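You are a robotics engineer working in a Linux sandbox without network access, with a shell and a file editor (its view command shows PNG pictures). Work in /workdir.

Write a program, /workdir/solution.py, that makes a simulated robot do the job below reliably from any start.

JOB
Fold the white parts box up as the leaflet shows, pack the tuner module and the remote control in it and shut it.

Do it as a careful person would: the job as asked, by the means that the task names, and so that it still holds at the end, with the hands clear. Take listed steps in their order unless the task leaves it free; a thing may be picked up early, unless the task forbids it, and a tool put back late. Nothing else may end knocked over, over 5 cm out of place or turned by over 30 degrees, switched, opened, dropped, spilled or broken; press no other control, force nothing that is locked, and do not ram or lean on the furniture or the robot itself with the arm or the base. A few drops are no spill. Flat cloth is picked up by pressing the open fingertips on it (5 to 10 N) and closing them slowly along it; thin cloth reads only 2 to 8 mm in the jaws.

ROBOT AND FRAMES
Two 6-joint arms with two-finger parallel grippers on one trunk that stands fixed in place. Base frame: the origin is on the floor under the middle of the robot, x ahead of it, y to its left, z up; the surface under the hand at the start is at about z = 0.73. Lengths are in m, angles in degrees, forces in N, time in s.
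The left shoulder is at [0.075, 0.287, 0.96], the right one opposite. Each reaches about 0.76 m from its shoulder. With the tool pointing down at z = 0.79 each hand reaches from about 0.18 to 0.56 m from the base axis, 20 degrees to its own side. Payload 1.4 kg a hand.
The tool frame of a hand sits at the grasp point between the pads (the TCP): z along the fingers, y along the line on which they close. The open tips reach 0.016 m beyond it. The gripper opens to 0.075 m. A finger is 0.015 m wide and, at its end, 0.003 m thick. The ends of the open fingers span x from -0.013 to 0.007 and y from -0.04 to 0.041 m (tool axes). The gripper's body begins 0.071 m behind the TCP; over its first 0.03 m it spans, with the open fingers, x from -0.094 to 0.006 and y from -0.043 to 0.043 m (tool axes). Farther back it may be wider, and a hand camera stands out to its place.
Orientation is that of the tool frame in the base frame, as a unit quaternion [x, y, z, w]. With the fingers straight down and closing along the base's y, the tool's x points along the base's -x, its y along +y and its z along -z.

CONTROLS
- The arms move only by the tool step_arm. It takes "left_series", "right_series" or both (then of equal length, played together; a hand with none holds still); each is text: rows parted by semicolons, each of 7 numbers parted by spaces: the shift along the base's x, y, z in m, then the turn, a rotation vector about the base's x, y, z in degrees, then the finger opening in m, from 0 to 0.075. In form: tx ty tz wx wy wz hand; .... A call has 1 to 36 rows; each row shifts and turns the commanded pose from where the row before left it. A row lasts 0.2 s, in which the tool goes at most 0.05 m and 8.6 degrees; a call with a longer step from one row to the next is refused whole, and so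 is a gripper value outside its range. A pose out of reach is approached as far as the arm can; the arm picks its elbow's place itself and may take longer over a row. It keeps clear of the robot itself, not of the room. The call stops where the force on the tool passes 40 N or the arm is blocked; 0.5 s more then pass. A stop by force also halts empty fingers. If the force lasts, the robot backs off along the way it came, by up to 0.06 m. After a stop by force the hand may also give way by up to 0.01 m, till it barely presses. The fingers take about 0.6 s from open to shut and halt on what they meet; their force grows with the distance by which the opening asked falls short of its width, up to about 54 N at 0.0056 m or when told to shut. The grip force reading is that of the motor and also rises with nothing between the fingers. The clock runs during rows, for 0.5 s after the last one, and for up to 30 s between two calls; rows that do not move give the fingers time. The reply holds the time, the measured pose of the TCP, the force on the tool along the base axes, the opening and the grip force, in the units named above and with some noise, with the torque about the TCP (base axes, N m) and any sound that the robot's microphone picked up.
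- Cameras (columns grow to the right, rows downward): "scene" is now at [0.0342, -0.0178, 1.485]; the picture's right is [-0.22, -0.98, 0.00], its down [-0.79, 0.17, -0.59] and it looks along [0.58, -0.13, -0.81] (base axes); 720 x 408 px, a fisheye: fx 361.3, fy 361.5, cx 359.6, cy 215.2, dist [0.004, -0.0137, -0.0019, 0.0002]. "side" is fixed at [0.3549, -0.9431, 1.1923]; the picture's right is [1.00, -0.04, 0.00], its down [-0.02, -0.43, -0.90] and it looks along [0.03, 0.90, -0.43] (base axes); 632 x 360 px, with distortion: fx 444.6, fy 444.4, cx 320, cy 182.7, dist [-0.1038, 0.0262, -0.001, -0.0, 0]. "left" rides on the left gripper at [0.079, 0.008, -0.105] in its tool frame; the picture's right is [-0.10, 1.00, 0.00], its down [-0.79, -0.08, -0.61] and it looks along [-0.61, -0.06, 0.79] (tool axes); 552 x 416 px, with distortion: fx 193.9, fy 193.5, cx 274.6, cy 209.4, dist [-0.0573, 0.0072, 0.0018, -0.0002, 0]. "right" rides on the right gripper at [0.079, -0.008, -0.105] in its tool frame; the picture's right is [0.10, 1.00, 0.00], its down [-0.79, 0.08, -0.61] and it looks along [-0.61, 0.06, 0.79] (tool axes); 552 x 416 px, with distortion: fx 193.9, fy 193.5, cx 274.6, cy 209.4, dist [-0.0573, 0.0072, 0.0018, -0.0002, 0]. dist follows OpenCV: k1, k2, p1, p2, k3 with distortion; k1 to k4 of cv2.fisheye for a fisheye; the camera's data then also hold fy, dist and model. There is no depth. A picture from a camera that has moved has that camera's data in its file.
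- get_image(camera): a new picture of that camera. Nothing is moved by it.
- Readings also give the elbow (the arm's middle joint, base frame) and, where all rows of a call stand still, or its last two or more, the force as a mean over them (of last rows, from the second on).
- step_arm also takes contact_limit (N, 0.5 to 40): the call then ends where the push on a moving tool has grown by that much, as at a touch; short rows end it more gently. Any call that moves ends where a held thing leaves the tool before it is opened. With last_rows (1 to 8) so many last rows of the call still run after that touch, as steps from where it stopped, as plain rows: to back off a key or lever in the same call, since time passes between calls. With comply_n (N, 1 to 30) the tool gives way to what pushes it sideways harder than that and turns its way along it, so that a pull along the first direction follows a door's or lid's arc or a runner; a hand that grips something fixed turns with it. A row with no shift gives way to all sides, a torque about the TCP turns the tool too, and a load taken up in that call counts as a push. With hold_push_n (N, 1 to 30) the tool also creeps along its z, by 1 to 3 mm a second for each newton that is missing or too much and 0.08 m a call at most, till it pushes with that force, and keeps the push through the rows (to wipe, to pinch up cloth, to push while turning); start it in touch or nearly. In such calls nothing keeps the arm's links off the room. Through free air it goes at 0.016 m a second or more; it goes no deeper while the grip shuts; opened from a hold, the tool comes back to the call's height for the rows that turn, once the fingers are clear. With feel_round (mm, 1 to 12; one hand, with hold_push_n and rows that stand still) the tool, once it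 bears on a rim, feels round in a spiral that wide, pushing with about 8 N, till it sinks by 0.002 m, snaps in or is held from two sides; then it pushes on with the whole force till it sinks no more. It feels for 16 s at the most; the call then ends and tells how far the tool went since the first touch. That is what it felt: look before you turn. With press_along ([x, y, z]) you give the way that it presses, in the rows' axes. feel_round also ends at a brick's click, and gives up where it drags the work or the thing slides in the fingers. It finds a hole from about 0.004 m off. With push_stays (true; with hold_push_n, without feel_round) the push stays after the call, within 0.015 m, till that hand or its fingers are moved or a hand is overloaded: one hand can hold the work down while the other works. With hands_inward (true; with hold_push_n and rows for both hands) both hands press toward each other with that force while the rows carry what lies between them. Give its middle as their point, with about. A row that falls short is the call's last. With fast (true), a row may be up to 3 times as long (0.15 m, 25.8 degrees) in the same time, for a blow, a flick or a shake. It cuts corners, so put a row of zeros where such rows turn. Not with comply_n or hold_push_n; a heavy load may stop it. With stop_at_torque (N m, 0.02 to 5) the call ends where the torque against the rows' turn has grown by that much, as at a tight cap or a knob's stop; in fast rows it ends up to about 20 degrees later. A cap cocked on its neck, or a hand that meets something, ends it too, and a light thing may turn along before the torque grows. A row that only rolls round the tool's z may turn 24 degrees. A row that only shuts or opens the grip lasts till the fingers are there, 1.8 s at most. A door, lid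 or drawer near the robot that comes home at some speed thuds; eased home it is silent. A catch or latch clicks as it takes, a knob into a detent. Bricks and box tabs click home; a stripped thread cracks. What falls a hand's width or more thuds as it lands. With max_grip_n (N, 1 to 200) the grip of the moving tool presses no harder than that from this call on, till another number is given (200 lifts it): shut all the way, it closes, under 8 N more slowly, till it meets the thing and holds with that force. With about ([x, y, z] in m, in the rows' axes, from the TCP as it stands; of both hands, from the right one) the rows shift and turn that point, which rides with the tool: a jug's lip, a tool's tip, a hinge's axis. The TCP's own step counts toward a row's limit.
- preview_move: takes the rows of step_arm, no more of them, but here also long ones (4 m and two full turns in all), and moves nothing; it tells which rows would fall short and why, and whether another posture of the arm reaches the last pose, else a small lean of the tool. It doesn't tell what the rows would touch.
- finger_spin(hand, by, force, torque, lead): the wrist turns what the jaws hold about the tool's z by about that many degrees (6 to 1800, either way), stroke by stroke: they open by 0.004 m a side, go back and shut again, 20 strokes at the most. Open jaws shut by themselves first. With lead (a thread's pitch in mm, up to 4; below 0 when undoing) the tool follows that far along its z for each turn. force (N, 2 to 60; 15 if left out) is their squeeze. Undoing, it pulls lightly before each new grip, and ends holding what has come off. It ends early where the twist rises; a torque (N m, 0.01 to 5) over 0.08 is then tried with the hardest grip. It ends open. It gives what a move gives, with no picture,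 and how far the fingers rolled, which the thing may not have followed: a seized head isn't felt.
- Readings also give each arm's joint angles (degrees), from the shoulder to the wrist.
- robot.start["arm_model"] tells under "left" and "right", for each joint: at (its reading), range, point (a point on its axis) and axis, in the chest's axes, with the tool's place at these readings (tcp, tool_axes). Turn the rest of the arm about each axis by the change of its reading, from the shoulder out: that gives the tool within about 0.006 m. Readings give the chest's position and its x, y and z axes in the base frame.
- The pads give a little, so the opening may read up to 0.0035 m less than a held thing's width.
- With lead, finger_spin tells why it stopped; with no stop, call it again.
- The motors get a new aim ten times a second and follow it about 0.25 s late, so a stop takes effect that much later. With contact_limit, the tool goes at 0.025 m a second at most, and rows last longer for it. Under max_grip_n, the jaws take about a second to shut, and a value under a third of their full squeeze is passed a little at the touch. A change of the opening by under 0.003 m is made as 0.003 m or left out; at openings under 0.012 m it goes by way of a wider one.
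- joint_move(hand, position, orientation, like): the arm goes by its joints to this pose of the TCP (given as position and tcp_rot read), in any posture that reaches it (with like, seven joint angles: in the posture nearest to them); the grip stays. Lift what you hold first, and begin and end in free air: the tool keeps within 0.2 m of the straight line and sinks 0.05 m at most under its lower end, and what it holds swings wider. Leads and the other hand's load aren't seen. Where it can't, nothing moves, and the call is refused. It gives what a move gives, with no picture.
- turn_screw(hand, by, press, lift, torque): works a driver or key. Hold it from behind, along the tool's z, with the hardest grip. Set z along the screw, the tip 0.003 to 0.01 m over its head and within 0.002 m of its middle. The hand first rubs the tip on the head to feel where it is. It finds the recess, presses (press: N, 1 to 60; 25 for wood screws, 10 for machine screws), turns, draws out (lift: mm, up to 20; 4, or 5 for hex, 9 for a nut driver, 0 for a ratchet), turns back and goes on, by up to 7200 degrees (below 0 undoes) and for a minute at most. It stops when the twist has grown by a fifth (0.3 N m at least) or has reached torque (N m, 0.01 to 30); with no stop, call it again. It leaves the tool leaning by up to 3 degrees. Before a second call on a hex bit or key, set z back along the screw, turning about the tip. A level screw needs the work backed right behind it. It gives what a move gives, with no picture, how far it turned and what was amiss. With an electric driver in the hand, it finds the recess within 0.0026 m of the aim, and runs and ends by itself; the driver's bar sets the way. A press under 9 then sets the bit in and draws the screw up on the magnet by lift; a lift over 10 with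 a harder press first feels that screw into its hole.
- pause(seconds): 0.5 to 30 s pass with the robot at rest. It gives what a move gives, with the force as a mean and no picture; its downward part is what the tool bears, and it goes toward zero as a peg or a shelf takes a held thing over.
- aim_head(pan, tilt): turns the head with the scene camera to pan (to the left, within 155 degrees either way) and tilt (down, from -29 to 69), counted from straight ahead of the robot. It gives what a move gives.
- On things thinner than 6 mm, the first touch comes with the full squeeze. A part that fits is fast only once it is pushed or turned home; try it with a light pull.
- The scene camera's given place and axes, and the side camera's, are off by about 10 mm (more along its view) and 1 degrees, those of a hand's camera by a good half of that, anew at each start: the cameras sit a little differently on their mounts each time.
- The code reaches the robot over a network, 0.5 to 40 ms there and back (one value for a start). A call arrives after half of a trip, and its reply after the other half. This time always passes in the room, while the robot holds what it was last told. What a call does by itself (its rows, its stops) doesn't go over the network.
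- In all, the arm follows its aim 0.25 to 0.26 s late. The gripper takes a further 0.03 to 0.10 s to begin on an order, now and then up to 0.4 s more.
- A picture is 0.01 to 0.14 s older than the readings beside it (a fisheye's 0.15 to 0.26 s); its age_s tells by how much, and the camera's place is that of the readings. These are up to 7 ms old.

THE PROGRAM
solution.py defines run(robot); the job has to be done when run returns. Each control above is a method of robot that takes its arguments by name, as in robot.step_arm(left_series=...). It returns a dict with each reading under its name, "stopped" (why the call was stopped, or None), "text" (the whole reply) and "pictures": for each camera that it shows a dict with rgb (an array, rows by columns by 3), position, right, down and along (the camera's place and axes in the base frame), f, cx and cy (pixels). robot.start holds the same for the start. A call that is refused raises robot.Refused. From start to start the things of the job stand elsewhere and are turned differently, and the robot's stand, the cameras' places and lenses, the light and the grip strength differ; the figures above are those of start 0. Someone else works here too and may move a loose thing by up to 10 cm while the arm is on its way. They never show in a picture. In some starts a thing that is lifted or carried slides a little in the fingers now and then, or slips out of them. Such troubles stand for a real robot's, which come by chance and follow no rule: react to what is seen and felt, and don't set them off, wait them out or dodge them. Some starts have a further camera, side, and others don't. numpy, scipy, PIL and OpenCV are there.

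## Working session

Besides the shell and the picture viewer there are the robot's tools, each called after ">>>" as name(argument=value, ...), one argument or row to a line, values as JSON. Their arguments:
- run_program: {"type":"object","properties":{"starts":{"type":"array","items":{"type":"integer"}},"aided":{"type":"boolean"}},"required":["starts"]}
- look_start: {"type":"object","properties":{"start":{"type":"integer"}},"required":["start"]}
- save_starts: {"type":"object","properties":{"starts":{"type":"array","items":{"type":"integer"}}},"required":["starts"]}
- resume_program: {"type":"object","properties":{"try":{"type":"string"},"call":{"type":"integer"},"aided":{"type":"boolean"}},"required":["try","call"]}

Start 0 reads:
time: 0.0
left_position: [0.2545, 0.0929, 1.0115]
left_tcp_rot: [0.003, 1.0, -0.007, -0.004]
left_force: [-0.7, 0.0, -0.2]
left_torque: [-0.02, -0.01, -0.02]
left_grip_width: 0.0752
left_grip_force: 0.0
left_joint angles: [40.5, 9.8, 0.0, 86.9, 83.1, 89.1, 40.2]
left_elbow: [0.109, 0.258, 1.2201]
right_position: [0.3413, -0.1983, 0.9427]
right_tcp_rot: [0.0, 1.0, 0.005, 0.001]
right_force: [0.5, -0.5, -0.3]
right_torque: [-0.02, -0.02, -0.02]
right_grip_width: 0.0752
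right_grip_force: 0.1
right_joint angles: [17.1, 15.2, 0.0, 95.9, 68.7, 89.5, 17.1]
right_elbow: [0.145, -0.2742, 1.2151]
chest position: [0.0, 0.0001, 0.9601]
chest axes: [[1.0, -0.0002, 0.0], [0.0002, 1.0, 0.0], [0.0, 0.0, 1.0]]
head pan, tilt: [-12.5, 53.8]
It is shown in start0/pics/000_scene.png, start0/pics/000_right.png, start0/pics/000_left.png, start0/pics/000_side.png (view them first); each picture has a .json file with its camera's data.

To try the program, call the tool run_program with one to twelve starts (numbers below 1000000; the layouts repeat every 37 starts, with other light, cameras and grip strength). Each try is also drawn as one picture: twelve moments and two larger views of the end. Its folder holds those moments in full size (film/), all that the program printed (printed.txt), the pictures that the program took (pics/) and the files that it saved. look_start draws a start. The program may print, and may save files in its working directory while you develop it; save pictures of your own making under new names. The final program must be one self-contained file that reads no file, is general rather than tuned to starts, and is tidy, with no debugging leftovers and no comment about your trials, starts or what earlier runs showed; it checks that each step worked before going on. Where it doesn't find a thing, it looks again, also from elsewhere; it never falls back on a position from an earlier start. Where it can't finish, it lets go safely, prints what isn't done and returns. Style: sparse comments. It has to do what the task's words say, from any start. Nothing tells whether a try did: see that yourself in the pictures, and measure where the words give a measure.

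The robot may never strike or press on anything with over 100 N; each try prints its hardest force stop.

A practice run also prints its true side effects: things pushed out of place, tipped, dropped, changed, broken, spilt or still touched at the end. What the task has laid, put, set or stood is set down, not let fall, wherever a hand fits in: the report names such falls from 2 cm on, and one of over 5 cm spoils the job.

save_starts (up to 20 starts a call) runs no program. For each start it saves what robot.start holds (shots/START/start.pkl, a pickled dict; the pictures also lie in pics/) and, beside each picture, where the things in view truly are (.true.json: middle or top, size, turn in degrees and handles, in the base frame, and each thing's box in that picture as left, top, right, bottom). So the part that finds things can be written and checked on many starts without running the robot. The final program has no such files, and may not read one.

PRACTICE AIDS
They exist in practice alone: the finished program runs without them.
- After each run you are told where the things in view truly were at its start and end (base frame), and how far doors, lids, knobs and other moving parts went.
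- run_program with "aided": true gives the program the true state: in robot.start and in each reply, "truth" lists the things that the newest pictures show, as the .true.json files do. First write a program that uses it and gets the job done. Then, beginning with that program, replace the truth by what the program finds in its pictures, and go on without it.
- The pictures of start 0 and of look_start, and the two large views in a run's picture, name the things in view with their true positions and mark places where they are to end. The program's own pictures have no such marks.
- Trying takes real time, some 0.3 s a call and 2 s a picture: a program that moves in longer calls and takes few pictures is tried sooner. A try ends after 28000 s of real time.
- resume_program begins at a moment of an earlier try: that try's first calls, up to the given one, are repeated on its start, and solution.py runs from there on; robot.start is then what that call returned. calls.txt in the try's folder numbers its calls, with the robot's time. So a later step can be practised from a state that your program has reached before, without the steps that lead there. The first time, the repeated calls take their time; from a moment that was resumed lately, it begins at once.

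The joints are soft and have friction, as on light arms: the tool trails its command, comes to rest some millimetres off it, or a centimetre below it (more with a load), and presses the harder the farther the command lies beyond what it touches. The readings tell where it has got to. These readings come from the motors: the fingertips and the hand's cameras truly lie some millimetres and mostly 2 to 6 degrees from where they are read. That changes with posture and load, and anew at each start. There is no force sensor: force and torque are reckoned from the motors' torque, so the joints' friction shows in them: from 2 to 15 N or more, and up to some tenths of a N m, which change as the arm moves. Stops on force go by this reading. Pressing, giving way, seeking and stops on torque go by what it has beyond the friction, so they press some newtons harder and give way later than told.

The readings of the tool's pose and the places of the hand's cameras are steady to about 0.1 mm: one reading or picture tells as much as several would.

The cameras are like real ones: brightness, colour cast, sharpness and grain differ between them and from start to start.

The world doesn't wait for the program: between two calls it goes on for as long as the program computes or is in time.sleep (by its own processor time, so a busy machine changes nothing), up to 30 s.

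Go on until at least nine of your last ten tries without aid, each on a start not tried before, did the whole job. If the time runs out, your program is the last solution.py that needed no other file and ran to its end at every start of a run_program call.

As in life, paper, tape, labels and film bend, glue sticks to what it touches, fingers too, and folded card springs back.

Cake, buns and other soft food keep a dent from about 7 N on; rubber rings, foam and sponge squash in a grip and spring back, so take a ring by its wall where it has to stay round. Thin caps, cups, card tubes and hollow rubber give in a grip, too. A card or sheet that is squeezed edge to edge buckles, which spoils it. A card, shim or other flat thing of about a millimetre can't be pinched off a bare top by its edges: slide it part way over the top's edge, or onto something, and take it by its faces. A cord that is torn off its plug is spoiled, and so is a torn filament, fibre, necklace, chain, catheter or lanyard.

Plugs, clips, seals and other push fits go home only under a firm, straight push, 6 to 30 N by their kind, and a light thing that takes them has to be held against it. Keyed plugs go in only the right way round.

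```bash
cd /workdir; ls -laR . | head -60; cat start0/pics/*.json; nproc; free -g; python3 -c "import numpy, scipy, cv2, PIL; print(numpy.__version__, scipy.__version__, cv2.__version__, PIL.__version__)"; python3 --version; pip list 2>/dev/null
```

```text
.:
total 16
drwxr-xr-x  4 agent agent 4096 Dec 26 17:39 .
drwxr-xr-x 22 root  root  4096 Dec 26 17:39 ..
drwxr-xr-x  2 agent agent 4096 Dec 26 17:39 pics
drwxr-xr-x  3 agent agent 4096 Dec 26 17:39 start0

./pics:
total 8
drwxr-xr-x 2 agent agent 4096 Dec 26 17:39 .
drwxr-xr-x 4 agent agent 4096 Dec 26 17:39 ..

./start0:
total 12
drwxr-xr-x 3 agent agent 4096 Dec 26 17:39 .
drwxr-xr-x 4 agent agent 4096 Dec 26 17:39 ..
drwxr-xr-x 2 agent agent 4096 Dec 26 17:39 pics

./start0/pics:
total 1468
drwxr-xr-x 2 agent agent   4096 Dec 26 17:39 .
drwxr-xr-x 3 agent agent   4096 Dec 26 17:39 ..
-rw-r--r-- 1 agent agent    279 Jan  1  1970 000_left.json
-rw-r--r-- 1 agent agent 379901 Jan  1  1970 000_left.png
-rw-r--r-- 1 agent agent    277 Jan  1  1970 000_right.json
-rw-r--r-- 1 agent agent 324575 Jan  1  1970 000_right.png
-rw-r--r-- 1 agent agent    275 Jan  1  1970 000_scene.json
-rw-r--r-- 1 agent agent 421405 Jan  1  1970 000_scene.png
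-rw-r--r-- 1 agent agent    275 Jan  1  1970 000_side.json
-rw-r--r-- 1 agent agent 345437 Jan  1  1970 000_side.png
{"position": [0.1757, 0.1028, 1.1164], "right": [0.1037, 0.9945, -0.0143], "down": [0.7905, -0.0737, 0.6081], "along": [0.6036, -0.0744, -0.7938], "f": 193.9, "cx": 274.6, "cy": 209.4, "fy": 193.5, "dist": [-0.0573, 0.0072, 0.0018, -0.0002, 0], "model": "radial", "age_s": 0.043}{"position": [0.2607, -0.2069, 1.0476], "right": [-0.0978, 0.9951, 0.0102], "down": [0.7854, 0.0709, 0.615], "along": [0.6112, 0.0682, -0.7885], "f": 193.9, "cx": 274.6, "cy": 209.4, "fy": 193.5, "dist": [-0.0573, 0.0072, 0.0018, -0.0002, 0], "model": "radial", "age_s": 0.026}{"position": [0.0342, -0.0178, 1.485], "right": [-0.2167, -0.9762, 0.0], "down": [-0.7881, 0.1749, -0.5902], "along": [0.5762, -0.1279, -0.8072], "f": 361.3, "cx": 359.6, "cy": 215.2, "fy": 361.5, "dist": [0.004, -0.0137, -0.0019, 0.0002], "model": "fisheye", "age_s": 0.207}{"position": [0.3549, -0.9431, 1.1923], "right": [0.9993, -0.0367, 0.0], "down": [-0.0159, -0.4329, -0.9013], "along": [0.0331, 0.9007, -0.4332], "f": 444.6, "cx": 320.0, "cy": 182.7, "fy": 444.4, "dist": [-0.1038, 0.0262, -0.001, -0.0, 0], "model": "radial", "age_s": 0.047}2
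               total        used        free      shared  buff/cache   available
Mem:               3           0           3           0           0           3
Swap:              0           0           0
2.3.5 1.16.1 4.12.0 12.3.0
Python 3.13.15
```

View /workdir/start0/pics/000_scene.png

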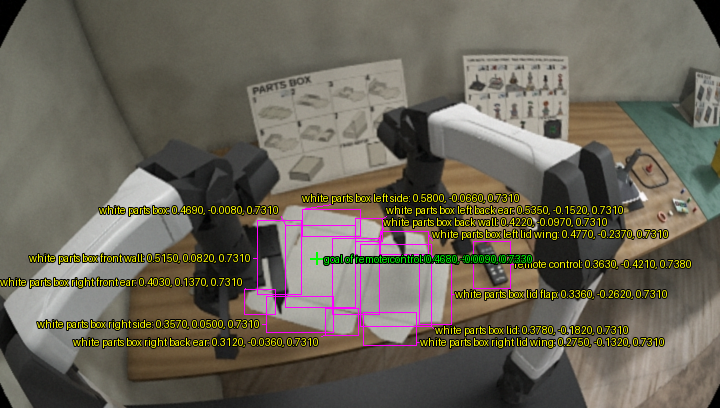

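View /workdir/start0/pics/000_right.png

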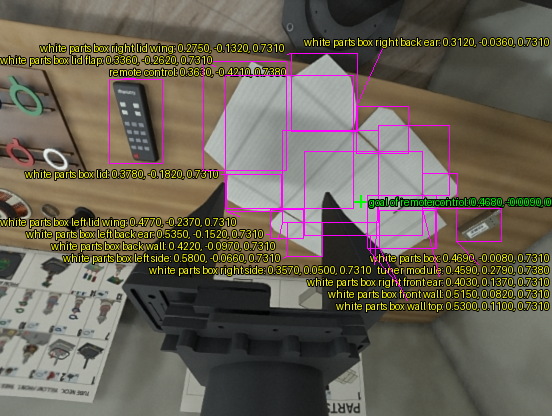

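View /workdir/start0/pics/000_left.png

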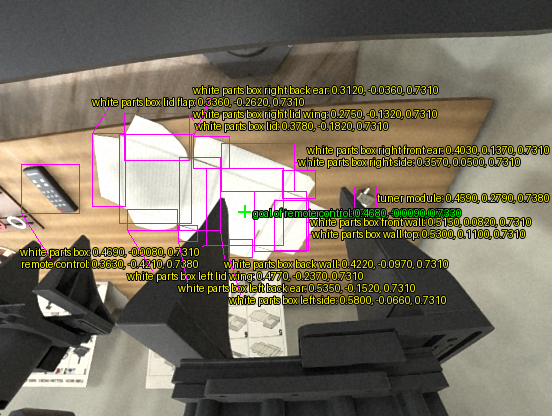

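View /workdir/start0/pics/000_side.png

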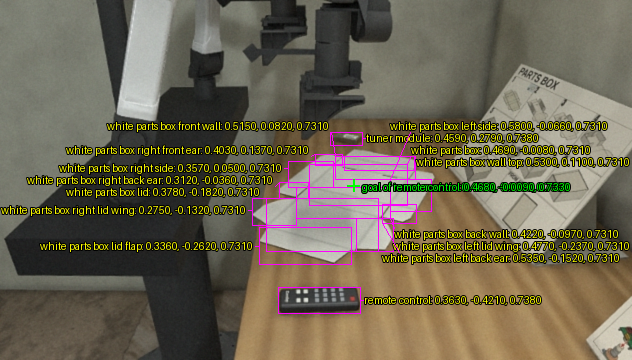

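>>> save_starts(
  starts=[0,1,2,3,4,5,6,7,8,9,10,11,12,13,14,15,16,17,18,19],
)

```text
shots/0: start.pkl, pics/000_scene.true.json, pics/000_right.true.json, pics/000_left.true.json, pics/000_side.true.json
shots/1: start.pkl, pics/000_scene.true.json, pics/000_right.true.json, pics/000_left.true.json, pics/000_side.true.json
shots/2: start.pkl, pics/000_scene.true.json, pics/000_right.true.json, pics/000_left.true.json, pics/000_side.true.json
shots/3: start.pkl, pics/000_scene.true.json, pics/000_right.true.json, pics/000_left.true.json, pics/000_side.true.json
shots/4: start.pkl, pics/000_scene.true.json, pics/000_right.true.json, pics/000_left.true.json, pics/000_side.true.json
shots/5: start.pkl, pics/000_scene.true.json, pics/000_right.true.json, pics/000_left.true.json, pics/000_side.true.json
shots/6: start.pkl, pics/000_scene.true.json, pics/000_right.true.json, pics/000_left.true.json, pics/000_side.true.json
shots/7: start.pkl, pics/000_scene.true.json, pics/000_right.true.json, pics/000_left.true.json, pics/000_side.true.json
shots/8: start.pkl, pics/000_scene.true.json, pics/000_right.true.json, pics/000_left.true.json, pics/000_side.true.json
shots/9: start.pkl, pics/000_scene.true.json, pics/000_right.true.json, pics/000_left.true.json, pics/000_side.true.json
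shots/10: start.pkl, pics/000_scene.true.json, pics/000_right.true.json, pics/000_left.true.json, pics/000_side.true.json
shots/11: start.pkl, pics/000_scene.true.json, pics/000_right.true.json, pics/000_left.true.json, pics/000_side.true.json
shots/12: start.pkl, pics/000_scene.true.json, pics/000_right.true.json, pics/000_left.true.json, pics/000_side.true.json
shots/13: start.pkl, pics/000_scene.true.json, pics/000_right.true.json, pics/000_left.true.json, pics/000_side.true.json
shots/14: start.pkl, pics/000_scene.true.json, pics/000_right.true.json, pics/000_left.true.json, pics/000_side.true.json
shots/15: start.pkl, pics/000_scene.true.json, pics/000_right.true.json, pics/000_left.true.json, pics/000_side.true.json
shots/16: start.pkl, pics/000_scene.true.json, pics/000_right.true.json, pics/000_left.true.json, pics/000_side.true.json
shots/17: start.pkl, pics/000_scene.true.json, pics/000_right.true.json, pics/000_left.true.json, pics/000_side.true.json
shots/18: start.pkl, pics/000_scene.true.json, pics/000_right.true.json, pics/000_left.true.json, pics/000_side.true.json
shots/19: start.pkl, pics/000_scene.true.json, pics/000_right.true.json, pics/000_left.true.json, pics/000_side.true.json
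```

>>> save_starts(
  starts=[20,21,22,23,24,25,26,27,28,29,30,31,32,33,34,35,36],
)

```text
shots/20: start.pkl, pics/000_scene.true.json, pics/000_right.true.json, pics/000_left.true.json, pics/000_side.true.json
shots/21: start.pkl, pics/000_scene.true.json, pics/000_right.true.json, pics/000_left.true.json, pics/000_side.true.json
shots/22: start.pkl, pics/000_scene.true.json, pics/000_right.true.json, pics/000_left.true.json, pics/000_side.true.json
shots/23: start.pkl, pics/000_scene.true.json, pics/000_right.true.json, pics/000_left.true.json, pics/000_side.true.json
shots/24: start.pkl, pics/000_scene.true.json, pics/000_right.true.json, pics/000_left.true.json, pics/000_side.true.json
shots/25: start.pkl, pics/000_scene.true.json, pics/000_right.true.json, pics/000_left.true.json, pics/000_side.true.json
shots/26: start.pkl, pics/000_scene.true.json, pics/000_right.true.json, pics/000_left.true.json, pics/000_side.true.json
shots/27: start.pkl, pics/000_scene.true.json, pics/000_right.true.json, pics/000_left.true.json, pics/000_side.true.json
shots/28: start.pkl, pics/000_scene.true.json, pics/000_right.true.json, pics/000_left.true.json, pics/000_side.true.json
shots/29: start.pkl, pics/000_scene.true.json, pics/000_right.true.json, pics/000_left.true.json, pics/000_side.true.json
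shots/30: start.pkl, pics/000_scene.true.json, pics/000_right.true.json, pics/000_left.true.json, pics/000_side.true.json
shots/31: start.pkl, pics/000_scene.true.json, pics/000_right.true.json, pics/000_left.true.json, pics/000_side.true.json
shots/32: start.pkl, pics/000_scene.true.json, pics/000_right.true.json, pics/000_left.true.json, pics/000_side.true.json
shots/33: start.pkl, pics/000_scene.true.json, pics/000_right.true.json, pics/000_left.true.json, pics/000_side.true.json
shots/34: start.pkl, pics/000_scene.true.json, pics/000_right.true.json, pics/000_left.true.json, pics/000_side.true.json
shots/35: start.pkl, pics/000_scene.true.json, pics/000_right.true.json, pics/000_left.true.json, pics/000_side.true.json
shots/36: start.pkl, pics/000_scene.true.json, pics/000_right.true.json, pics/000_left.true.json, pics/000_side.true.json
```

```bash
cd /workdir; ls -R shots/0; cat shots/0/pics/000_scene.true.json; echo; cat shots/0/pics/000_right.true.json; python3 -c "
import pickle
d=pickle.load(open('shots/0/start.pkl','rb'))
for k,v in d.items():
    if k=='pictures':
        for c,p in v.items(): print(c,{a:(b if a!='rgb' else b.shape) for a,b in p.items()})
    else: print(k,':',v)
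"
```

```text
shots/0:
pics
start.pkl

shots/0/pics:
000_left.json
000_left.png
000_left.true.json
000_right.json
000_right.png
000_right.true.json
000_scene.json
000_scene.png
000_scene.true.json
000_side.json
000_side.png
000_side.true.json
{"time_s": 0.0, "things": [{"name": "white parts box", "centre": [0.469, -0.008, 0.731], "size": [0.193, 0.143, 0.003], "yaw": 152.0, "tilt": 0, "foot_top_z": [0.73, 0.733], "box": [285, 225, 355, 307]}, {"name": "tuner module", "centre": [0.459, 0.279, 0.738], "size": [0.042, 0.084, 0.017], "yaw": -118.0, "tilt": 0, "foot_top_z": [0.73, 0.747]}, {"name": "white parts box inside", "top": [0.468, -0.009, 0.733], "size": [0.166, 0.106], "yaw": 152.0}, {"name": "remote control", "centre": [0.363, -0.421, 0.738], "size": [0.042, 0.12, 0.016], "yaw": -89.0, "tilt": 0, "foot_top_z": [0.73, 0.746], "box": [473, 241, 510, 288]}, {"name": "white parts box lid", "centre": [0.378, -0.182, 0.731], "moves": "turns", "axis": [-0.89, 0.46, 0.0], "pivot": [0.409, -0.123, 0.731], "now": 0.0, "shut_open": [90.0, 0.0], "box": [360, 244, 431, 326]}, {"name": "white parts box lid flap", "centre": [0.336, -0.262, 0.731], "handles": [[0.328, -0.278, 0.731]], "moves": "turns", "axis": [-0.89, 0.46, 0.0], "pivot": [0.347, -0.24, 0.731], "now": -0.0, "shut_open": [90.0, 0.0], "box": [419, 256, 451, 324]}, {"name": "white parts box right lid wing", "centre": [0.275, -0.132, 0.731], "handles": [[0.251, -0.135, 0.731]], "moves": "turns", "axis": [0.46, 0.89, 0.0], "pivot": [0.296, -0.139, 0.731], "now": 0.0, "shut_open": [90.0, 0.0], "box": [363, 312, 416, 345]}, {"name": "white parts box back wall", "centre": [0.422, -0.097, 0.731], "moves": "turns", "axis": [-0.89, 0.46, 0.0], "pivot": [0.436, -0.071, 0.731], "now": -0.0, "shut_open": [90.0, 0.0], "box": [332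, 238, 379, 314]}, {"name": "white parts box left lid wing", "centre": [0.477, -0.237, 0.731], "handles": [[0.488, -0.259, 0.731]], "moves": "turns", "axis": [-0.46, -0.89, 0.0], "pivot": [0.459, -0.224, 0.731], "now": 0.0, "shut_open": [90.0, 0.0], "box": [380, 231, 428, 254]}, {"name": "white parts box right back ear", "centre": [0.312, -0.036, 0.731], "handles": [[0.306, -0.058, 0.731]], "moves": "turns", "axis": [-0.89, 0.46, 0.0], "pivot": [0.325, -0.01, 0.731], "now": 0.0, "shut_open": [90.0, 0.0], "box": [325, 308, 358, 335]}, {"name": "white parts box left back ear", "centre": [0.535, -0.152, 0.731], "handles": [[0.514, -0.167, 0.731]], "moves": "turns", "axis": [-0.89, 0.46, 0.0], "pivot": [0.549, -0.127, 0.731], "now": 0.0, "shut_open": [90.0, 0.0], "box": [355, 218, 382, 241]}, {"name": "white parts box right side", "centre": [0.357, 0.05, 0.731], "moves": "turns", "axis": [0.46, 0.89, 0.0], "pivot": [0.383, 0.037, 0.731], "now": -0.0, "shut_open": [90.0, 0.0], "box": [266, 296, 333, 332]}, {"name": "white parts box right front ear", "centre": [0.403, 0.137, 0.731], "handles": [[0.417, 0.155, 0.731]], "moves": "turns", "axis": [0.89, -0.46, 0.0], "pivot": [0.388, 0.111, 0.731], "now": -0.0, "shut_open": [90.0, 0.0], "box": [244, 289, 275, 314]}, {"name": "white parts box left side", "centre": [0.58, -0.066, 0.731], "moves": "turns", "axis": [-0.46, -0.89, 0.0], "pivot": [0.554, -0.052, 0.731], "now": 0.0, "shut_open": [90.0, 0.0], "box": [302, 209, 360, 236]}, {"name": "white parts box front wall", "centre": [0.515, 0.082, 0.731], "moves": "turns", "axis": [0.89, -0.46, 0.0], "pivot": [0.502, 0.056, 0.731], "now": -0.0, "shut_open": [90.0, 0.0], "box": [257, 220, 301, 294]}, {"name": "white parts box wall top", "centre": [0.53, 0.11, 0.731], "moves": "turns",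 "axis": [0.89, -0.46, 0.0], "pivot": [0.529, 0.107, 0.731], "now": -0.0, "shut_open": [90.0, 0.0]}]}
{"time_s": 0.0, "things": [{"name": "white parts box", "centre": [0.469, -0.008, 0.731], "size": [0.193, 0.143, 0.003], "yaw": 152.0, "tilt": 0, "foot_top_z": [0.73, 0.733], "box": [304, 151, 422, 235]}, {"name": "tuner module", "centre": [0.459, 0.279, 0.738], "size": [0.042, 0.084, 0.017], "yaw": -118.0, "tilt": 0, "foot_top_z": [0.73, 0.747], "box": [456, 208, 501, 241]}, {"name": "white parts box inside", "top": [0.468, -0.009, 0.733], "size": [0.166, 0.106], "yaw": 152.0}, {"name": "remote control", "centre": [0.363, -0.421, 0.738], "size": [0.042, 0.12, 0.016], "yaw": -89.0, "tilt": 0, "foot_top_z": [0.73, 0.746], "box": [109, 79, 162, 163]}, {"name": "white parts box lid", "centre": [0.378, -0.182, 0.731], "moves": "turns", "axis": [-0.89, 0.46, 0.0], "pivot": [0.409, -0.123, 0.731], "now": 0.0, "shut_open": [90.0, 0.0], "box": [225, 75, 353, 208]}, {"name": "white parts box lid flap", "centre": [0.336, -0.262, 0.731], "handles": [[0.328, -0.278, 0.731]], "moves": "turns", "axis": [-0.89, 0.46, 0.0], "pivot": [0.347, -0.24, 0.731], "now": -0.0, "shut_open": [90.0, 0.0], "box": [203, 61, 286, 170]}, {"name": "white parts box right lid wing", "centre": [0.275, -0.132, 0.731], "handles": [[0.251, -0.135, 0.731]], "moves": "turns", "axis": [0.46, 0.89, 0.0], "pivot": [0.296, -0.139, 0.731], "now": 0.0, "shut_open": [90.0, 0.0], "box": [291, 53, 357, 131]}, {"name": "white parts box back wall", "centre": [0.422, -0.097, 0.731], "moves": "turns", "axis": [-0.89, 0.46, 0.0], "pivot": [0.436, -0.071, 0.731], "now": -0.0, "shut_open": [90.0, 0.0], "box": [282, 130, 378, 222]}, {"name": "white parts box left lid wing", "centre": [0.477, -0.237, 0.731], "handles": [[0.488, -0.259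, 0.731]], "moves": "turns", "axis": [-0.46, -0.89, 0.0], "pivot": [0.459, -0.224, 0.731], "now": 0.0, "shut_open": [90.0, 0.0], "box": [226, 174, 281, 211]}, {"name": "white parts box right back ear", "centre": [0.312, -0.036, 0.731], "handles": [[0.306, -0.058, 0.731]], "moves": "turns", "axis": [-0.89, 0.46, 0.0], "pivot": [0.325, -0.01, 0.731], "now": 0.0, "shut_open": [90.0, 0.0], "box": [356, 106, 408, 153]}, {"name": "white parts box left back ear", "centre": [0.535, -0.152, 0.731], "handles": [[0.514, -0.167, 0.731]], "moves": "turns", "axis": [-0.89, 0.46, 0.0], "pivot": [0.549, -0.127, 0.731], "now": 0.0, "shut_open": [90.0, 0.0], "box": [270, 209, 303, 238]}, {"name": "white parts box right side", "centre": [0.357, 0.05, 0.731], "moves": "turns", "axis": [0.46, 0.89, 0.0], "pivot": [0.383, 0.037, 0.731], "now": -0.0, "shut_open": [90.0, 0.0], "box": [378, 125, 449, 195]}, {"name": "white parts box right front ear", "centre": [0.403, 0.137, 0.731], "handles": [[0.417, 0.155, 0.731]], "moves": "turns", "axis": [0.89, -0.46, 0.0], "pivot": [0.388, 0.111, 0.731], "now": -0.0, "shut_open": [90.0, 0.0], "box": [422, 173, 457, 208]}, {"name": "white parts box left side", "centre": [0.58, -0.066, 0.731], "moves": "turns", "axis": [-0.46, -0.89, 0.0], "pivot": [0.554, -0.052, 0.731], "now": 0.0, "shut_open": [90.0, 0.0], "box": [287, 222, 322, 256]}, {"name": "white parts box front wall", "centre": [0.515, 0.082, 0.731], "moves": "turns", "axis": [0.89, -0.46, 0.0], "pivot": [0.502, 0.056, 0.731], "now": -0.0, "shut_open": [90.0, 0.0], "box": [367, 195, 436, 248]}, {"name": "white parts box wall top", "centre": [0.53, 0.11, 0.731], "moves": "turns", "axis": [0.89, -0.46, 0.0], "pivot": [0.529, 0.107, 0.731], "now": -0.0, "shut_open": [90.0, 0.0], "box": [379, 210, 435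, 248]}]}stopped : None
text : time: 0.0
left_position: [0.2545, 0.0929, 1.0115]
left_tcp_rot: [0.003, 1.0, -0.007, -0.004]
left_force: [-0.7, 0.0, -0.2]
left_torque: [-0.02, -0.01, -0.02]
left_grip_width: 0.0752
left_grip_force: 0.0
left_joint angles: [40.5, 9.8, 0.0, 86.9, 83.1, 89.1, 40.2]
left_elbow: [0.109, 0.258, 1.2201]
right_position: [0.3413, -0.1983, 0.9427]
right_tcp_rot: [0.0, 1.0, 0.005, 0.001]
right_force: [0.5, -0.5, -0.3]
right_torque: [-0.02, -0.02, -0.02]
right_grip_width: 0.0752
right_grip_force: 0.1
right_joint angles: [17.1, 15.2, 0.0, 95.9, 68.7, 89.5, 17.1]
right_elbow: [0.145, -0.2742, 1.2151]
chest position: [0.0, 0.0001, 0.9601]
chest axes: [[1.0, -0.0002, 0.0], [0.0002, 1.0, 0.0], [0.0, 0.0, 1.0]]
head pan, tilt: [-12.5, 53.8]
time : 0.0
left_position : [0.2545, 0.0929, 1.0115]
left_tcp_rot : [0.003, 1.0, -0.007, -0.004]
left_force : [-0.7, 0.0, -0.2]
left_torque : [-0.02, -0.01, -0.02]
left_grip_width : 0.0752
left_grip_force : 0.0
left_joint angles : [40.5, 9.8, 0.0, 86.9, 83.1, 89.1, 40.2]
left_elbow : [0.109, 0.258, 1.2201]
right_position : [0.3413, -0.1983, 0.9427]
right_tcp_rot : [0.0, 1.0, 0.005, 0.001]
right_force : [0.5, -0.5, -0.3]
right_torque : [-0.02, -0.02, -0.02]
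right_grip_width : 0.0752
right_grip_force : 0.1
right_joint angles : [17.1, 15.2, 0.0, 95.9, 68.7, 89.5, 17.1]
right_elbow : [0.145, -0.2742, 1.2151]
chest position : [0.0, 0.0001, 0.9601]
chest axes : [[1.0, -0.0002, 0.0], [0.0002, 1.0, 0.0], [0.0, 0.0, 1.0]]
head pan, tilt : [-12.5, 53.8]
scene {'position': array([ 0.0342, -0.0178,  1.485 ]), 'right': array([-0.2167, -0.9762,  0.    ]), 'down': array([-0.7881,  0.1749, -0.5902]), 'along': array([ 0.5762, -0.1279, -0.8072]), 'f': 361.3, 'cx': 359.6, 'cy': 215.2, 'fy': 361.5, 'dist': array([ 0.004 , -0.0137, -0.0019,  0.0002]), 'model': 'fisheye', 'age_s': 0.207, 'rgb': (408, 720, 3)}
right {'position': array([ 0.2607, -0.2069,  1.0476]), 'right': array([-0.0978,  0.9951,  0.0102]), 'down': array([0.7854, 0.0709, 0.615 ]), 'along': array([ 0.6112,  0.0682, -0.7885]), 'f': 193.9, 'cx': 274.6, 'cy': 209.4, 'fy': 193.5, 'dist': array([-0.0573,  0.0072,  0.0018, -0.0002,  0.    ]), 'model': 'radial', 'age_s': 0.026, 'rgb': (416, 552, 3)}
left {'position': array([0.1757, 0.1028, 1.1164]), 'right': array([ 0.1037,  0.9945, -0.0143]), 'down': array([ 0.7905, -0.0737,  0.6081]), 'along': array([ 0.6036, -0.0744, -0.7938]), 'f': 193.9, 'cx': 274.6, 'cy': 209.4, 'fy': 193.5, 'dist': array([-0.0573,  0.0072,  0.0018, -0.0002,  0.    ]), 'model': 'radial', 'age_s': 0.043, 'rgb': (416, 552, 3)}
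side {'position': array([ 0.3549, -0.9431,  1.1923]), 'right': array([ 0.9993, -0.0367,  0.    ]), 'down': array([-0.0159, -0.4329, -0.9013]), 'along': array([ 0.0331,  0.9007, -0.4332]), 'f': 444.6, 'cx': 320.0, 'cy': 182.7, 'fy': 444.4, 'dist': array([-0.1038,  0.0262, -0.001 , -0.    ,  0.    ]), 'model': 'radial', 'age_s': 0.047, 'rgb': (360, 632, 3)}
arm_model : {'left': {'at': [40.54, 9.75, 0.0, 86.88, 83.13, 89.11, 40.21], 'range': [[-148.0, 173.0], [-88.0, 118.0], [0.0, 0.0], [2.0, 175.0], [-88.0, 88.0], [2.0, 178.0], [-118.0, 118.0]], 'point': [[0.06, 0.3, -0.0409], [0.0752, 0.287, 0.0], [0.0752, 0.287, 0.0], [0.1092, 0.2579, 0.2602], [0.2994, 0.0953, 0.2915], [0.3297, 0.0694, 0.2176], [0.2994, 0.0946, 0.1822]], 'axis': [[0.0, 0.0, -1.0], [0.6499, 0.76, 0.0], [0.0, 0.0, 0.0], [0.6499, 0.76, 0.0], [0.6499, 0.76, 0.0], [0.76, -0.6499, 0.0041], [0.0069, 0.0145, 0.9999]], 'slides': [False, False, False, False, False, False, False], 'tcp': [0.2545, 0.0929, 0.0515], 'tool_axes': [[-1.0, 0.0058, 0.0068], [0.0057, 0.9999, -0.0145], [-0.0069, -0.0145, -0.9999]]}, 'right': {'at': [17.15, 15.15, 0.0, 95.86, 68.68, 89.47, 17.09], 'range': [[-148.0, 173.0], [-88.0, 118.0], [0.0, 0.0], [2.0, 175.0], [-88.0, 88.0], [2.0, 178.0], [-118.0, 118.0]], 'point': [[0.06, -0.3, -0.0409], [0.0791, -0.2941, 0.0], [0.0791, -0.2941, 0.0], [0.1451, -0.2737, 0.2548], [0.3842, -0.2, 0.223], [0.4223, -0.1882, 0.1492], [0.3846, -0.1995, 0.1137]], 'axis': [[0.0, 0.0, 1.0], [-0.2948, 0.9556, 0.0], [0.0, 0.0, 0.0], [-0.2948, 0.9556, 0.0], [-0.2948, 0.9556, 0.0], [-0.9555, -0.2948, -0.0053], [0.0024, 0.0104, -0.9999]], 'slides': [False, False, False, False, False, False, False], 'tcp': [0.3409, -0.1982, -0.0174], 'tool_axes': [[-1.0, -0.0009, -0.0024], [-0.0009, 0.9999, 0.0104], [0.0024, 0.0104, -0.9999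]]}}
```

```bash
cd /workdir; mkdir -p tools view; cat > tools/summ.py <<'E'
import pickle,json,glob,numpy as np
for s in range(37):
    d=pickle.load(open(f'shots/{s}/start.pkl','rb'))
    th={}
    for f in glob.glob(f'shots/{s}/pics/*.true.json'):
        for t in json.load(open(f))['things']: th[t['name']]=t
    b=th['white parts box'];t=th.get('tuner module');r=th.get('remote control')
    print(s,[c for c in d['pictures']],'box',b['centre'],b['size'],b['yaw'],'| tun',t and (t['centre'],t['size'],t['yaw']),'| rem',r and (r['centre'],r['size'],r['yaw']),len(th), d['head pan, tilt'])
E
python3 tools/summ.py; cat > tools/mont.py <<'E'
import pickle,numpy as np,cv2,sys
ims=[]
cam=sys.argv[1]; a,b=int(sys.argv[2]),int(sys.argv[3])
for s in range(a,b):
    d=pickle.load(open(f'shots/{s}/start.pkl','rb'))
    if cam not in d['pictures']: continue
    im=d['pictures'][cam]['rgb'][:,:,::-1].copy()
    cv2.putText(im,str(s),(5,25),0,0.8,(0,0,255),2)
    ims.append(im)
while len(ims)%3: ims.append(ims[0]*0)
cv2.imwrite('view/m.png',np.vstack([np.hstack(ims[i:i+3]) for i in range(0,len(ims),3)]))
E
python3 tools/mont.py scene 0 12
```

```text
0 ['scene', 'right', 'left', 'side'] box [0.469, -0.008, 0.731] [0.193, 0.143, 0.003] 152.0 | tun ([0.459, 0.279, 0.738], [0.042, 0.084, 0.017], -118.0) | rem ([0.363, -0.421, 0.738], [0.042, 0.12, 0.016], -89.0) 16 [-12.5, 53.8]
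1 ['scene', 'right', 'left', 'side'] box [0.414, 0.189, 0.731] [0.193, 0.143, 0.003] 145.0 | tun ([0.464, 0.487, 0.738], [0.042, 0.084, 0.017], 27.0) | rem ([0.381, -0.241, 0.738], [0.042, 0.12, 0.016], -119.0) 16 [14.7, 68.8]
2 ['scene', 'right', 'left', 'side'] box [0.371, 0.095, 0.731] [0.193, 0.143, 0.003] 134.0 | tun ([0.49, 0.369, 0.738], [0.042, 0.084, 0.017], 153.0) | rem ([0.379, -0.312, 0.738], [0.042, 0.12, 0.016], 47.0) 16 [29.5, 68.8]
3 ['scene', 'right', 'left', 'side'] box [0.401, 0.124, 0.731] [0.193, 0.143, 0.003] 177.0 | tun ([0.42, 0.398, 0.738], [0.042, 0.084, 0.017], 146.0) | rem ([0.313, -0.347, 0.738], [0.042, 0.12, 0.016], 104.0) 12 [6.3, 52.0]
4 ['scene', 'right', 'left', 'side'] box [0.436, 0.011, 0.731] [0.193, 0.143, 0.003] -7.0 | tun ([0.457, 0.448, 0.738], [0.042, 0.084, 0.017], 76.0) | rem ([0.334, -0.262, 0.738], [0.042, 0.12, 0.016], -118.0) 16 [-5.8, 52.9]
5 ['scene', 'right', 'left', 'side'] box [0.44, 0.106, 0.731] [0.193, 0.143, 0.003] 165.0 | tun ([0.508, 0.433, 0.738], [0.042, 0.084, 0.017], 137.0) | rem ([0.445, -0.348, 0.738], [0.042, 0.12, 0.016], 84.0) 15 [-12.7, 62.6]
6 ['scene', 'right', 'left', 'side'] box [0.509, 0.204, 0.731] [0.193, 0.143, 0.003] 153.0 | tun ([0.332, 0.457, 0.738], [0.042, 0.084, 0.017], 175.0) | rem ([0.436, -0.21, 0.738], [0.042, 0.12, 0.016], -101.0) 14 [25.8, 64.8]
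7 ['scene', 'right', 'left', 'side'] box [0.389, 0.016, 0.731] [0.193, 0.143, 0.003] 176.0 | tun ([0.52, 0.301, 0.738], [0.042, 0.084, 0.017], 4.0) | rem ([0.381, -0.438, 0.738], [0.042, 0.12, 0.016], 114.0) 16 [-28.7, 55.6]
8 ['scene', 'right', 'left', 'side'] box [0.449, -0.049, 0.731] [0.193, 0.143, 0.003] -135.0 | tun ([0.345, 0.237, 0.738], [0.042, 0.084, 0.017], -107.0) | rem ([0.548, -0.387, 0.738], [0.042, 0.12, 0.016], 84.0) 15 [-18.5, 58.1]
9 ['scene', 'right', 'left', 'side'] box [0.521, 0.099, 0.731] [0.193, 0.143, 0.003] 152.0 | tun ([0.424, 0.322, 0.738], [0.042, 0.084, 0.017], 58.0) | rem ([0.409, -0.24, 0.738], [0.042, 0.12, 0.016], -105.0) 16 [-6.2, 68.6]
10 ['scene', 'right', 'left', 'side'] box [0.457, 0.035, 0.731] [0.193, 0.143, 0.003] 146.0 | tun ([0.327, 0.401, 0.738], [0.042, 0.084, 0.017], 84.0) | rem ([0.605, -0.259, 0.738], [0.042, 0.12, 0.016], -77.0) 12 [16.3, 42.3]
11 ['scene', 'right', 'left', 'side'] box [0.432, 0.116, 0.731] [0.193, 0.143, 0.003] -175.0 | tun ([0.612, 0.375, 0.738], [0.042, 0.084, 0.017], -98.0) | rem ([0.613, -0.264, 0.738], [0.042, 0.12, 0.016], -35.0) 12 [8.4, 67.6]
12 ['scene', 'right', 'left', 'side'] box [0.331, 0.153, 0.731] [0.193, 0.143, 0.003] -146.0 | tun ([0.378, 0.418, 0.738], [0.042, 0.084, 0.017], 68.0) | rem ([0.339, -0.262, 0.738], [0.042, 0.12, 0.016], -31.0) 15 [5.7, 68.8]
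13 ['scene', 'right', 'left', 'side'] box [0.508, 0.072, 0.731] [0.193, 0.143, 0.003] 163.0 | tun ([0.555, 0.332, 0.738], [0.042, 0.084, 0.017], -135.0) | rem ([0.612, -0.385, 0.738], [0.042, 0.12, 0.016], 147.0) 16 [-2.3, 61.6]
14 ['scene', 'right', 'left', 'side'] box [0.457, -0.013, 0.731] [0.193, 0.143, 0.003] -8.0 | tun ([0.299, 0.371, 0.738], [0.042, 0.084, 0.017], -108.0) | rem ([0.402, -0.348, 0.738], [0.042, 0.12, 0.016], -22.0) 16 [22.7, 46.0]
15 ['scene', 'right', 'left', 'side'] box [0.521, 0.059, 0.731] [0.193, 0.143, 0.003] 168.0 | tun ([0.584, 0.329, 0.738], [0.042, 0.084, 0.017], 64.0) | rem ([0.553, -0.365, 0.738], [0.042, 0.12, 0.016], 137.0) 16 [13.5, 53.2]
16 ['scene', 'right', 'left', 'side'] box [0.481, -0.044, 0.731] [0.193, 0.143, 0.003] 176.0 | tun ([0.447, 0.284, 0.738], [0.042, 0.084, 0.017], -138.0) | rem ([0.54, -0.418, 0.738], [0.042, 0.12, 0.016], -130.0) 16 [-27.6, 37.9]
17 ['scene', 'right', 'left', 'side'] box [0.412, 0.085, 0.731] [0.193, 0.143, 0.003] 162.0 | tun ([0.307, 0.477, 0.738], [0.042, 0.084, 0.017], -76.0) | rem ([0.482, -0.312, 0.738], [0.042, 0.12, 0.016], -85.0) 16 [-10.3, 68.8]
18 ['scene', 'right', 'left', 'side'] box [0.503, 0.069, 0.731] [0.193, 0.143, 0.003] -166.0 | tun ([0.682, 0.457, 0.738], [0.042, 0.084, 0.017], -112.0) | rem ([0.593, -0.29, 0.738], [0.042, 0.12, 0.016], 64.0) 12 [-3.3, 67.9]
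19 ['scene', 'right', 'left', 'side'] box [0.483, 0.033, 0.731] [0.193, 0.143, 0.003] 141.0 | tun ([0.369, 0.255, 0.738], [0.042, 0.084, 0.017], -8.0) | rem ([0.47, -0.301, 0.738], [0.042, 0.12, 0.016], -79.0) 16 [-23.7, 49.5]
20 ['scene', 'right', 'left', 'side'] box [0.504, -0.022, 0.731] [0.193, 0.143, 0.003] -164.0 | tun ([0.412, 0.381, 0.738], [0.042, 0.084, 0.017], 31.0) | rem ([0.464, -0.373, 0.738], [0.042, 0.12, 0.016], -146.0) 16 [-3.3, 40.8]
21 ['scene', 'right', 'left', 'side'] box [0.43, -0.006, 0.731] [0.193, 0.143, 0.003] 179.0 | tun ([0.43, 0.393, 0.738], [0.042, 0.084, 0.017], -161.0) | rem ([0.33, -0.397, 0.738], [0.042, 0.12, 0.016], 53.0) 16 [18.1, 44.8]
22 ['scene', 'right', 'left', 'side'] box [0.343, 0.121, 0.731] [0.193, 0.143, 0.003] -169.0 | tun ([0.284, 0.398, 0.738], [0.042, 0.084, 0.017], 114.0) | rem ([0.355, -0.36, 0.738], [0.042, 0.12, 0.016], 110.0) 14 [9.1, 51.0]
23 ['scene', 'right', 'left', 'side'] box [0.325, -0.008, 0.731] [0.193, 0.143, 0.003] -18.0 | tun ([0.242, 0.325, 0.738], [0.042, 0.084, 0.017], 53.0) | rem ([0.457, -0.375, 0.738], [0.042, 0.12, 0.016], 44.0) 16 [-4.8, 52.3]
24 ['scene', 'right', 'left', 'side'] box [0.39, 0.037, 0.731] [0.193, 0.143, 0.003] -160.0 | tun ([0.539, 0.353, 0.738], [0.042, 0.084, 0.017], -89.0) | rem ([0.416, -0.35, 0.738], [0.042, 0.12, 0.016], 36.0) 16 [3.4, 45.2]
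25 ['scene', 'right', 'left', 'side'] box [0.319, 0.01, 0.731] [0.193, 0.143, 0.003] 10.0 | tun ([0.477, 0.273, 0.738], [0.042, 0.084, 0.017], 91.0) | rem ([0.322, -0.358, 0.738], [0.042, 0.12, 0.016], 150.0) 16 [1.2, 62.4]
26 ['scene', 'right', 'left', 'side'] box [0.421, 0.024, 0.731] [0.193, 0.143, 0.003] 170.0 | tun ([0.43, 0.408, 0.738], [0.042, 0.084, 0.017], 99.0) | rem ([0.637, -0.319, 0.738], [0.042, 0.12, 0.016], 6.0) 16 [10.4, 53.9]
27 ['scene', 'right', 'left', 'side'] box [0.388, -0.074, 0.731] [0.193, 0.143, 0.003] 3.0 | tun ([0.289, 0.336, 0.738], [0.042, 0.084, 0.017], -168.0) | rem ([0.459, -0.367, 0.738], [0.042, 0.12, 0.016], -158.0) 16 [25.4, 68.8]
28 ['scene', 'right', 'left', 'side'] box [0.423, 0.064, 0.731] [0.193, 0.143, 0.003] -4.0 | tun ([0.454, 0.512, 0.738], [0.042, 0.084, 0.017], 54.0) | rem ([0.493, -0.178, 0.738], [0.042, 0.12, 0.016], -111.0) 12 [32.4, 47.0]
29 ['scene', 'right', 'left', 'side'] box [0.483, 0.095, 0.731] [0.193, 0.143, 0.003] 162.0 | tun ([0.338, 0.384, 0.738], [0.042, 0.084, 0.017], 128.0) | rem ([0.324, -0.302, 0.738], [0.042, 0.12, 0.016], -2.0) 16 [33.6, 68.8]
30 ['scene', 'right', 'left', 'side'] box [0.496, 0.124, 0.731] [0.193, 0.143, 0.003] -172.0 | tun ([0.424, 0.393, 0.738], [0.042, 0.084, 0.017], -94.0) | rem ([0.508, -0.285, 0.738], [0.042, 0.12, 0.016], 146.0) 12 [16.2, 49.8]
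31 ['scene', 'right', 'left', 'side'] box [0.36, 0.183, 0.731] [0.193, 0.143, 0.003] -3.0 | tun ([0.36, 0.568, 0.738], [0.042, 0.084, 0.017], 130.0) | rem ([0.3, -0.132, 0.738], [0.042, 0.12, 0.016], 57.0) 16 [12.6, 65.1]
32 ['scene', 'right', 'left', 'side'] box [0.513, 0.131, 0.731] [0.193, 0.143, 0.003] 157.0 | tun ([0.592, 0.454, 0.738], [0.042, 0.084, 0.017], -129.0) | rem ([0.594, -0.278, 0.738], [0.042, 0.12, 0.016], 115.0) 12 [24.2, 48.1]
33 ['scene', 'right', 'left', 'side'] box [0.352, 0.002, 0.731] [0.193, 0.143, 0.003] 3.0 | tun ([0.586, 0.417, 0.738], [0.042, 0.084, 0.017], 154.0) | rem ([0.52, -0.223, 0.738], [0.042, 0.12, 0.016], -102.0) 12 [21.6, 68.8]
34 ['scene', 'right', 'left', 'side'] box [0.309, 0.012, 0.731] [0.193, 0.143, 0.003] -26.0 | tun ([0.259, 0.376, 0.738], [0.042, 0.084, 0.017], -97.0) | rem ([0.366, -0.325, 0.738], [0.042, 0.12, 0.016], -78.0) 16 [-14.7, 68.4]
35 ['scene', 'right', 'left', 'side'] box [0.495, -0.036, 0.731] [0.193, 0.143, 0.003] 12.0 | tun ([0.559, 0.385, 0.738], [0.042, 0.084, 0.017], 132.0) | rem ([0.509, -0.469, 0.738], [0.042, 0.12, 0.016], -153.0) 16 [-14.1, 46.2]
36 ['scene', 'right', 'left', 'side'] box [0.32, 0.038, 0.731] [0.193, 0.143, 0.003] 26.0 | tun ([0.374, 0.543, 0.738], [0.042, 0.084, 0.017], 111.0) | rem ([0.483, -0.23, 0.738], [0.042, 0.12, 0.016], -74.0) 16 [37.9, 51.2]
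```

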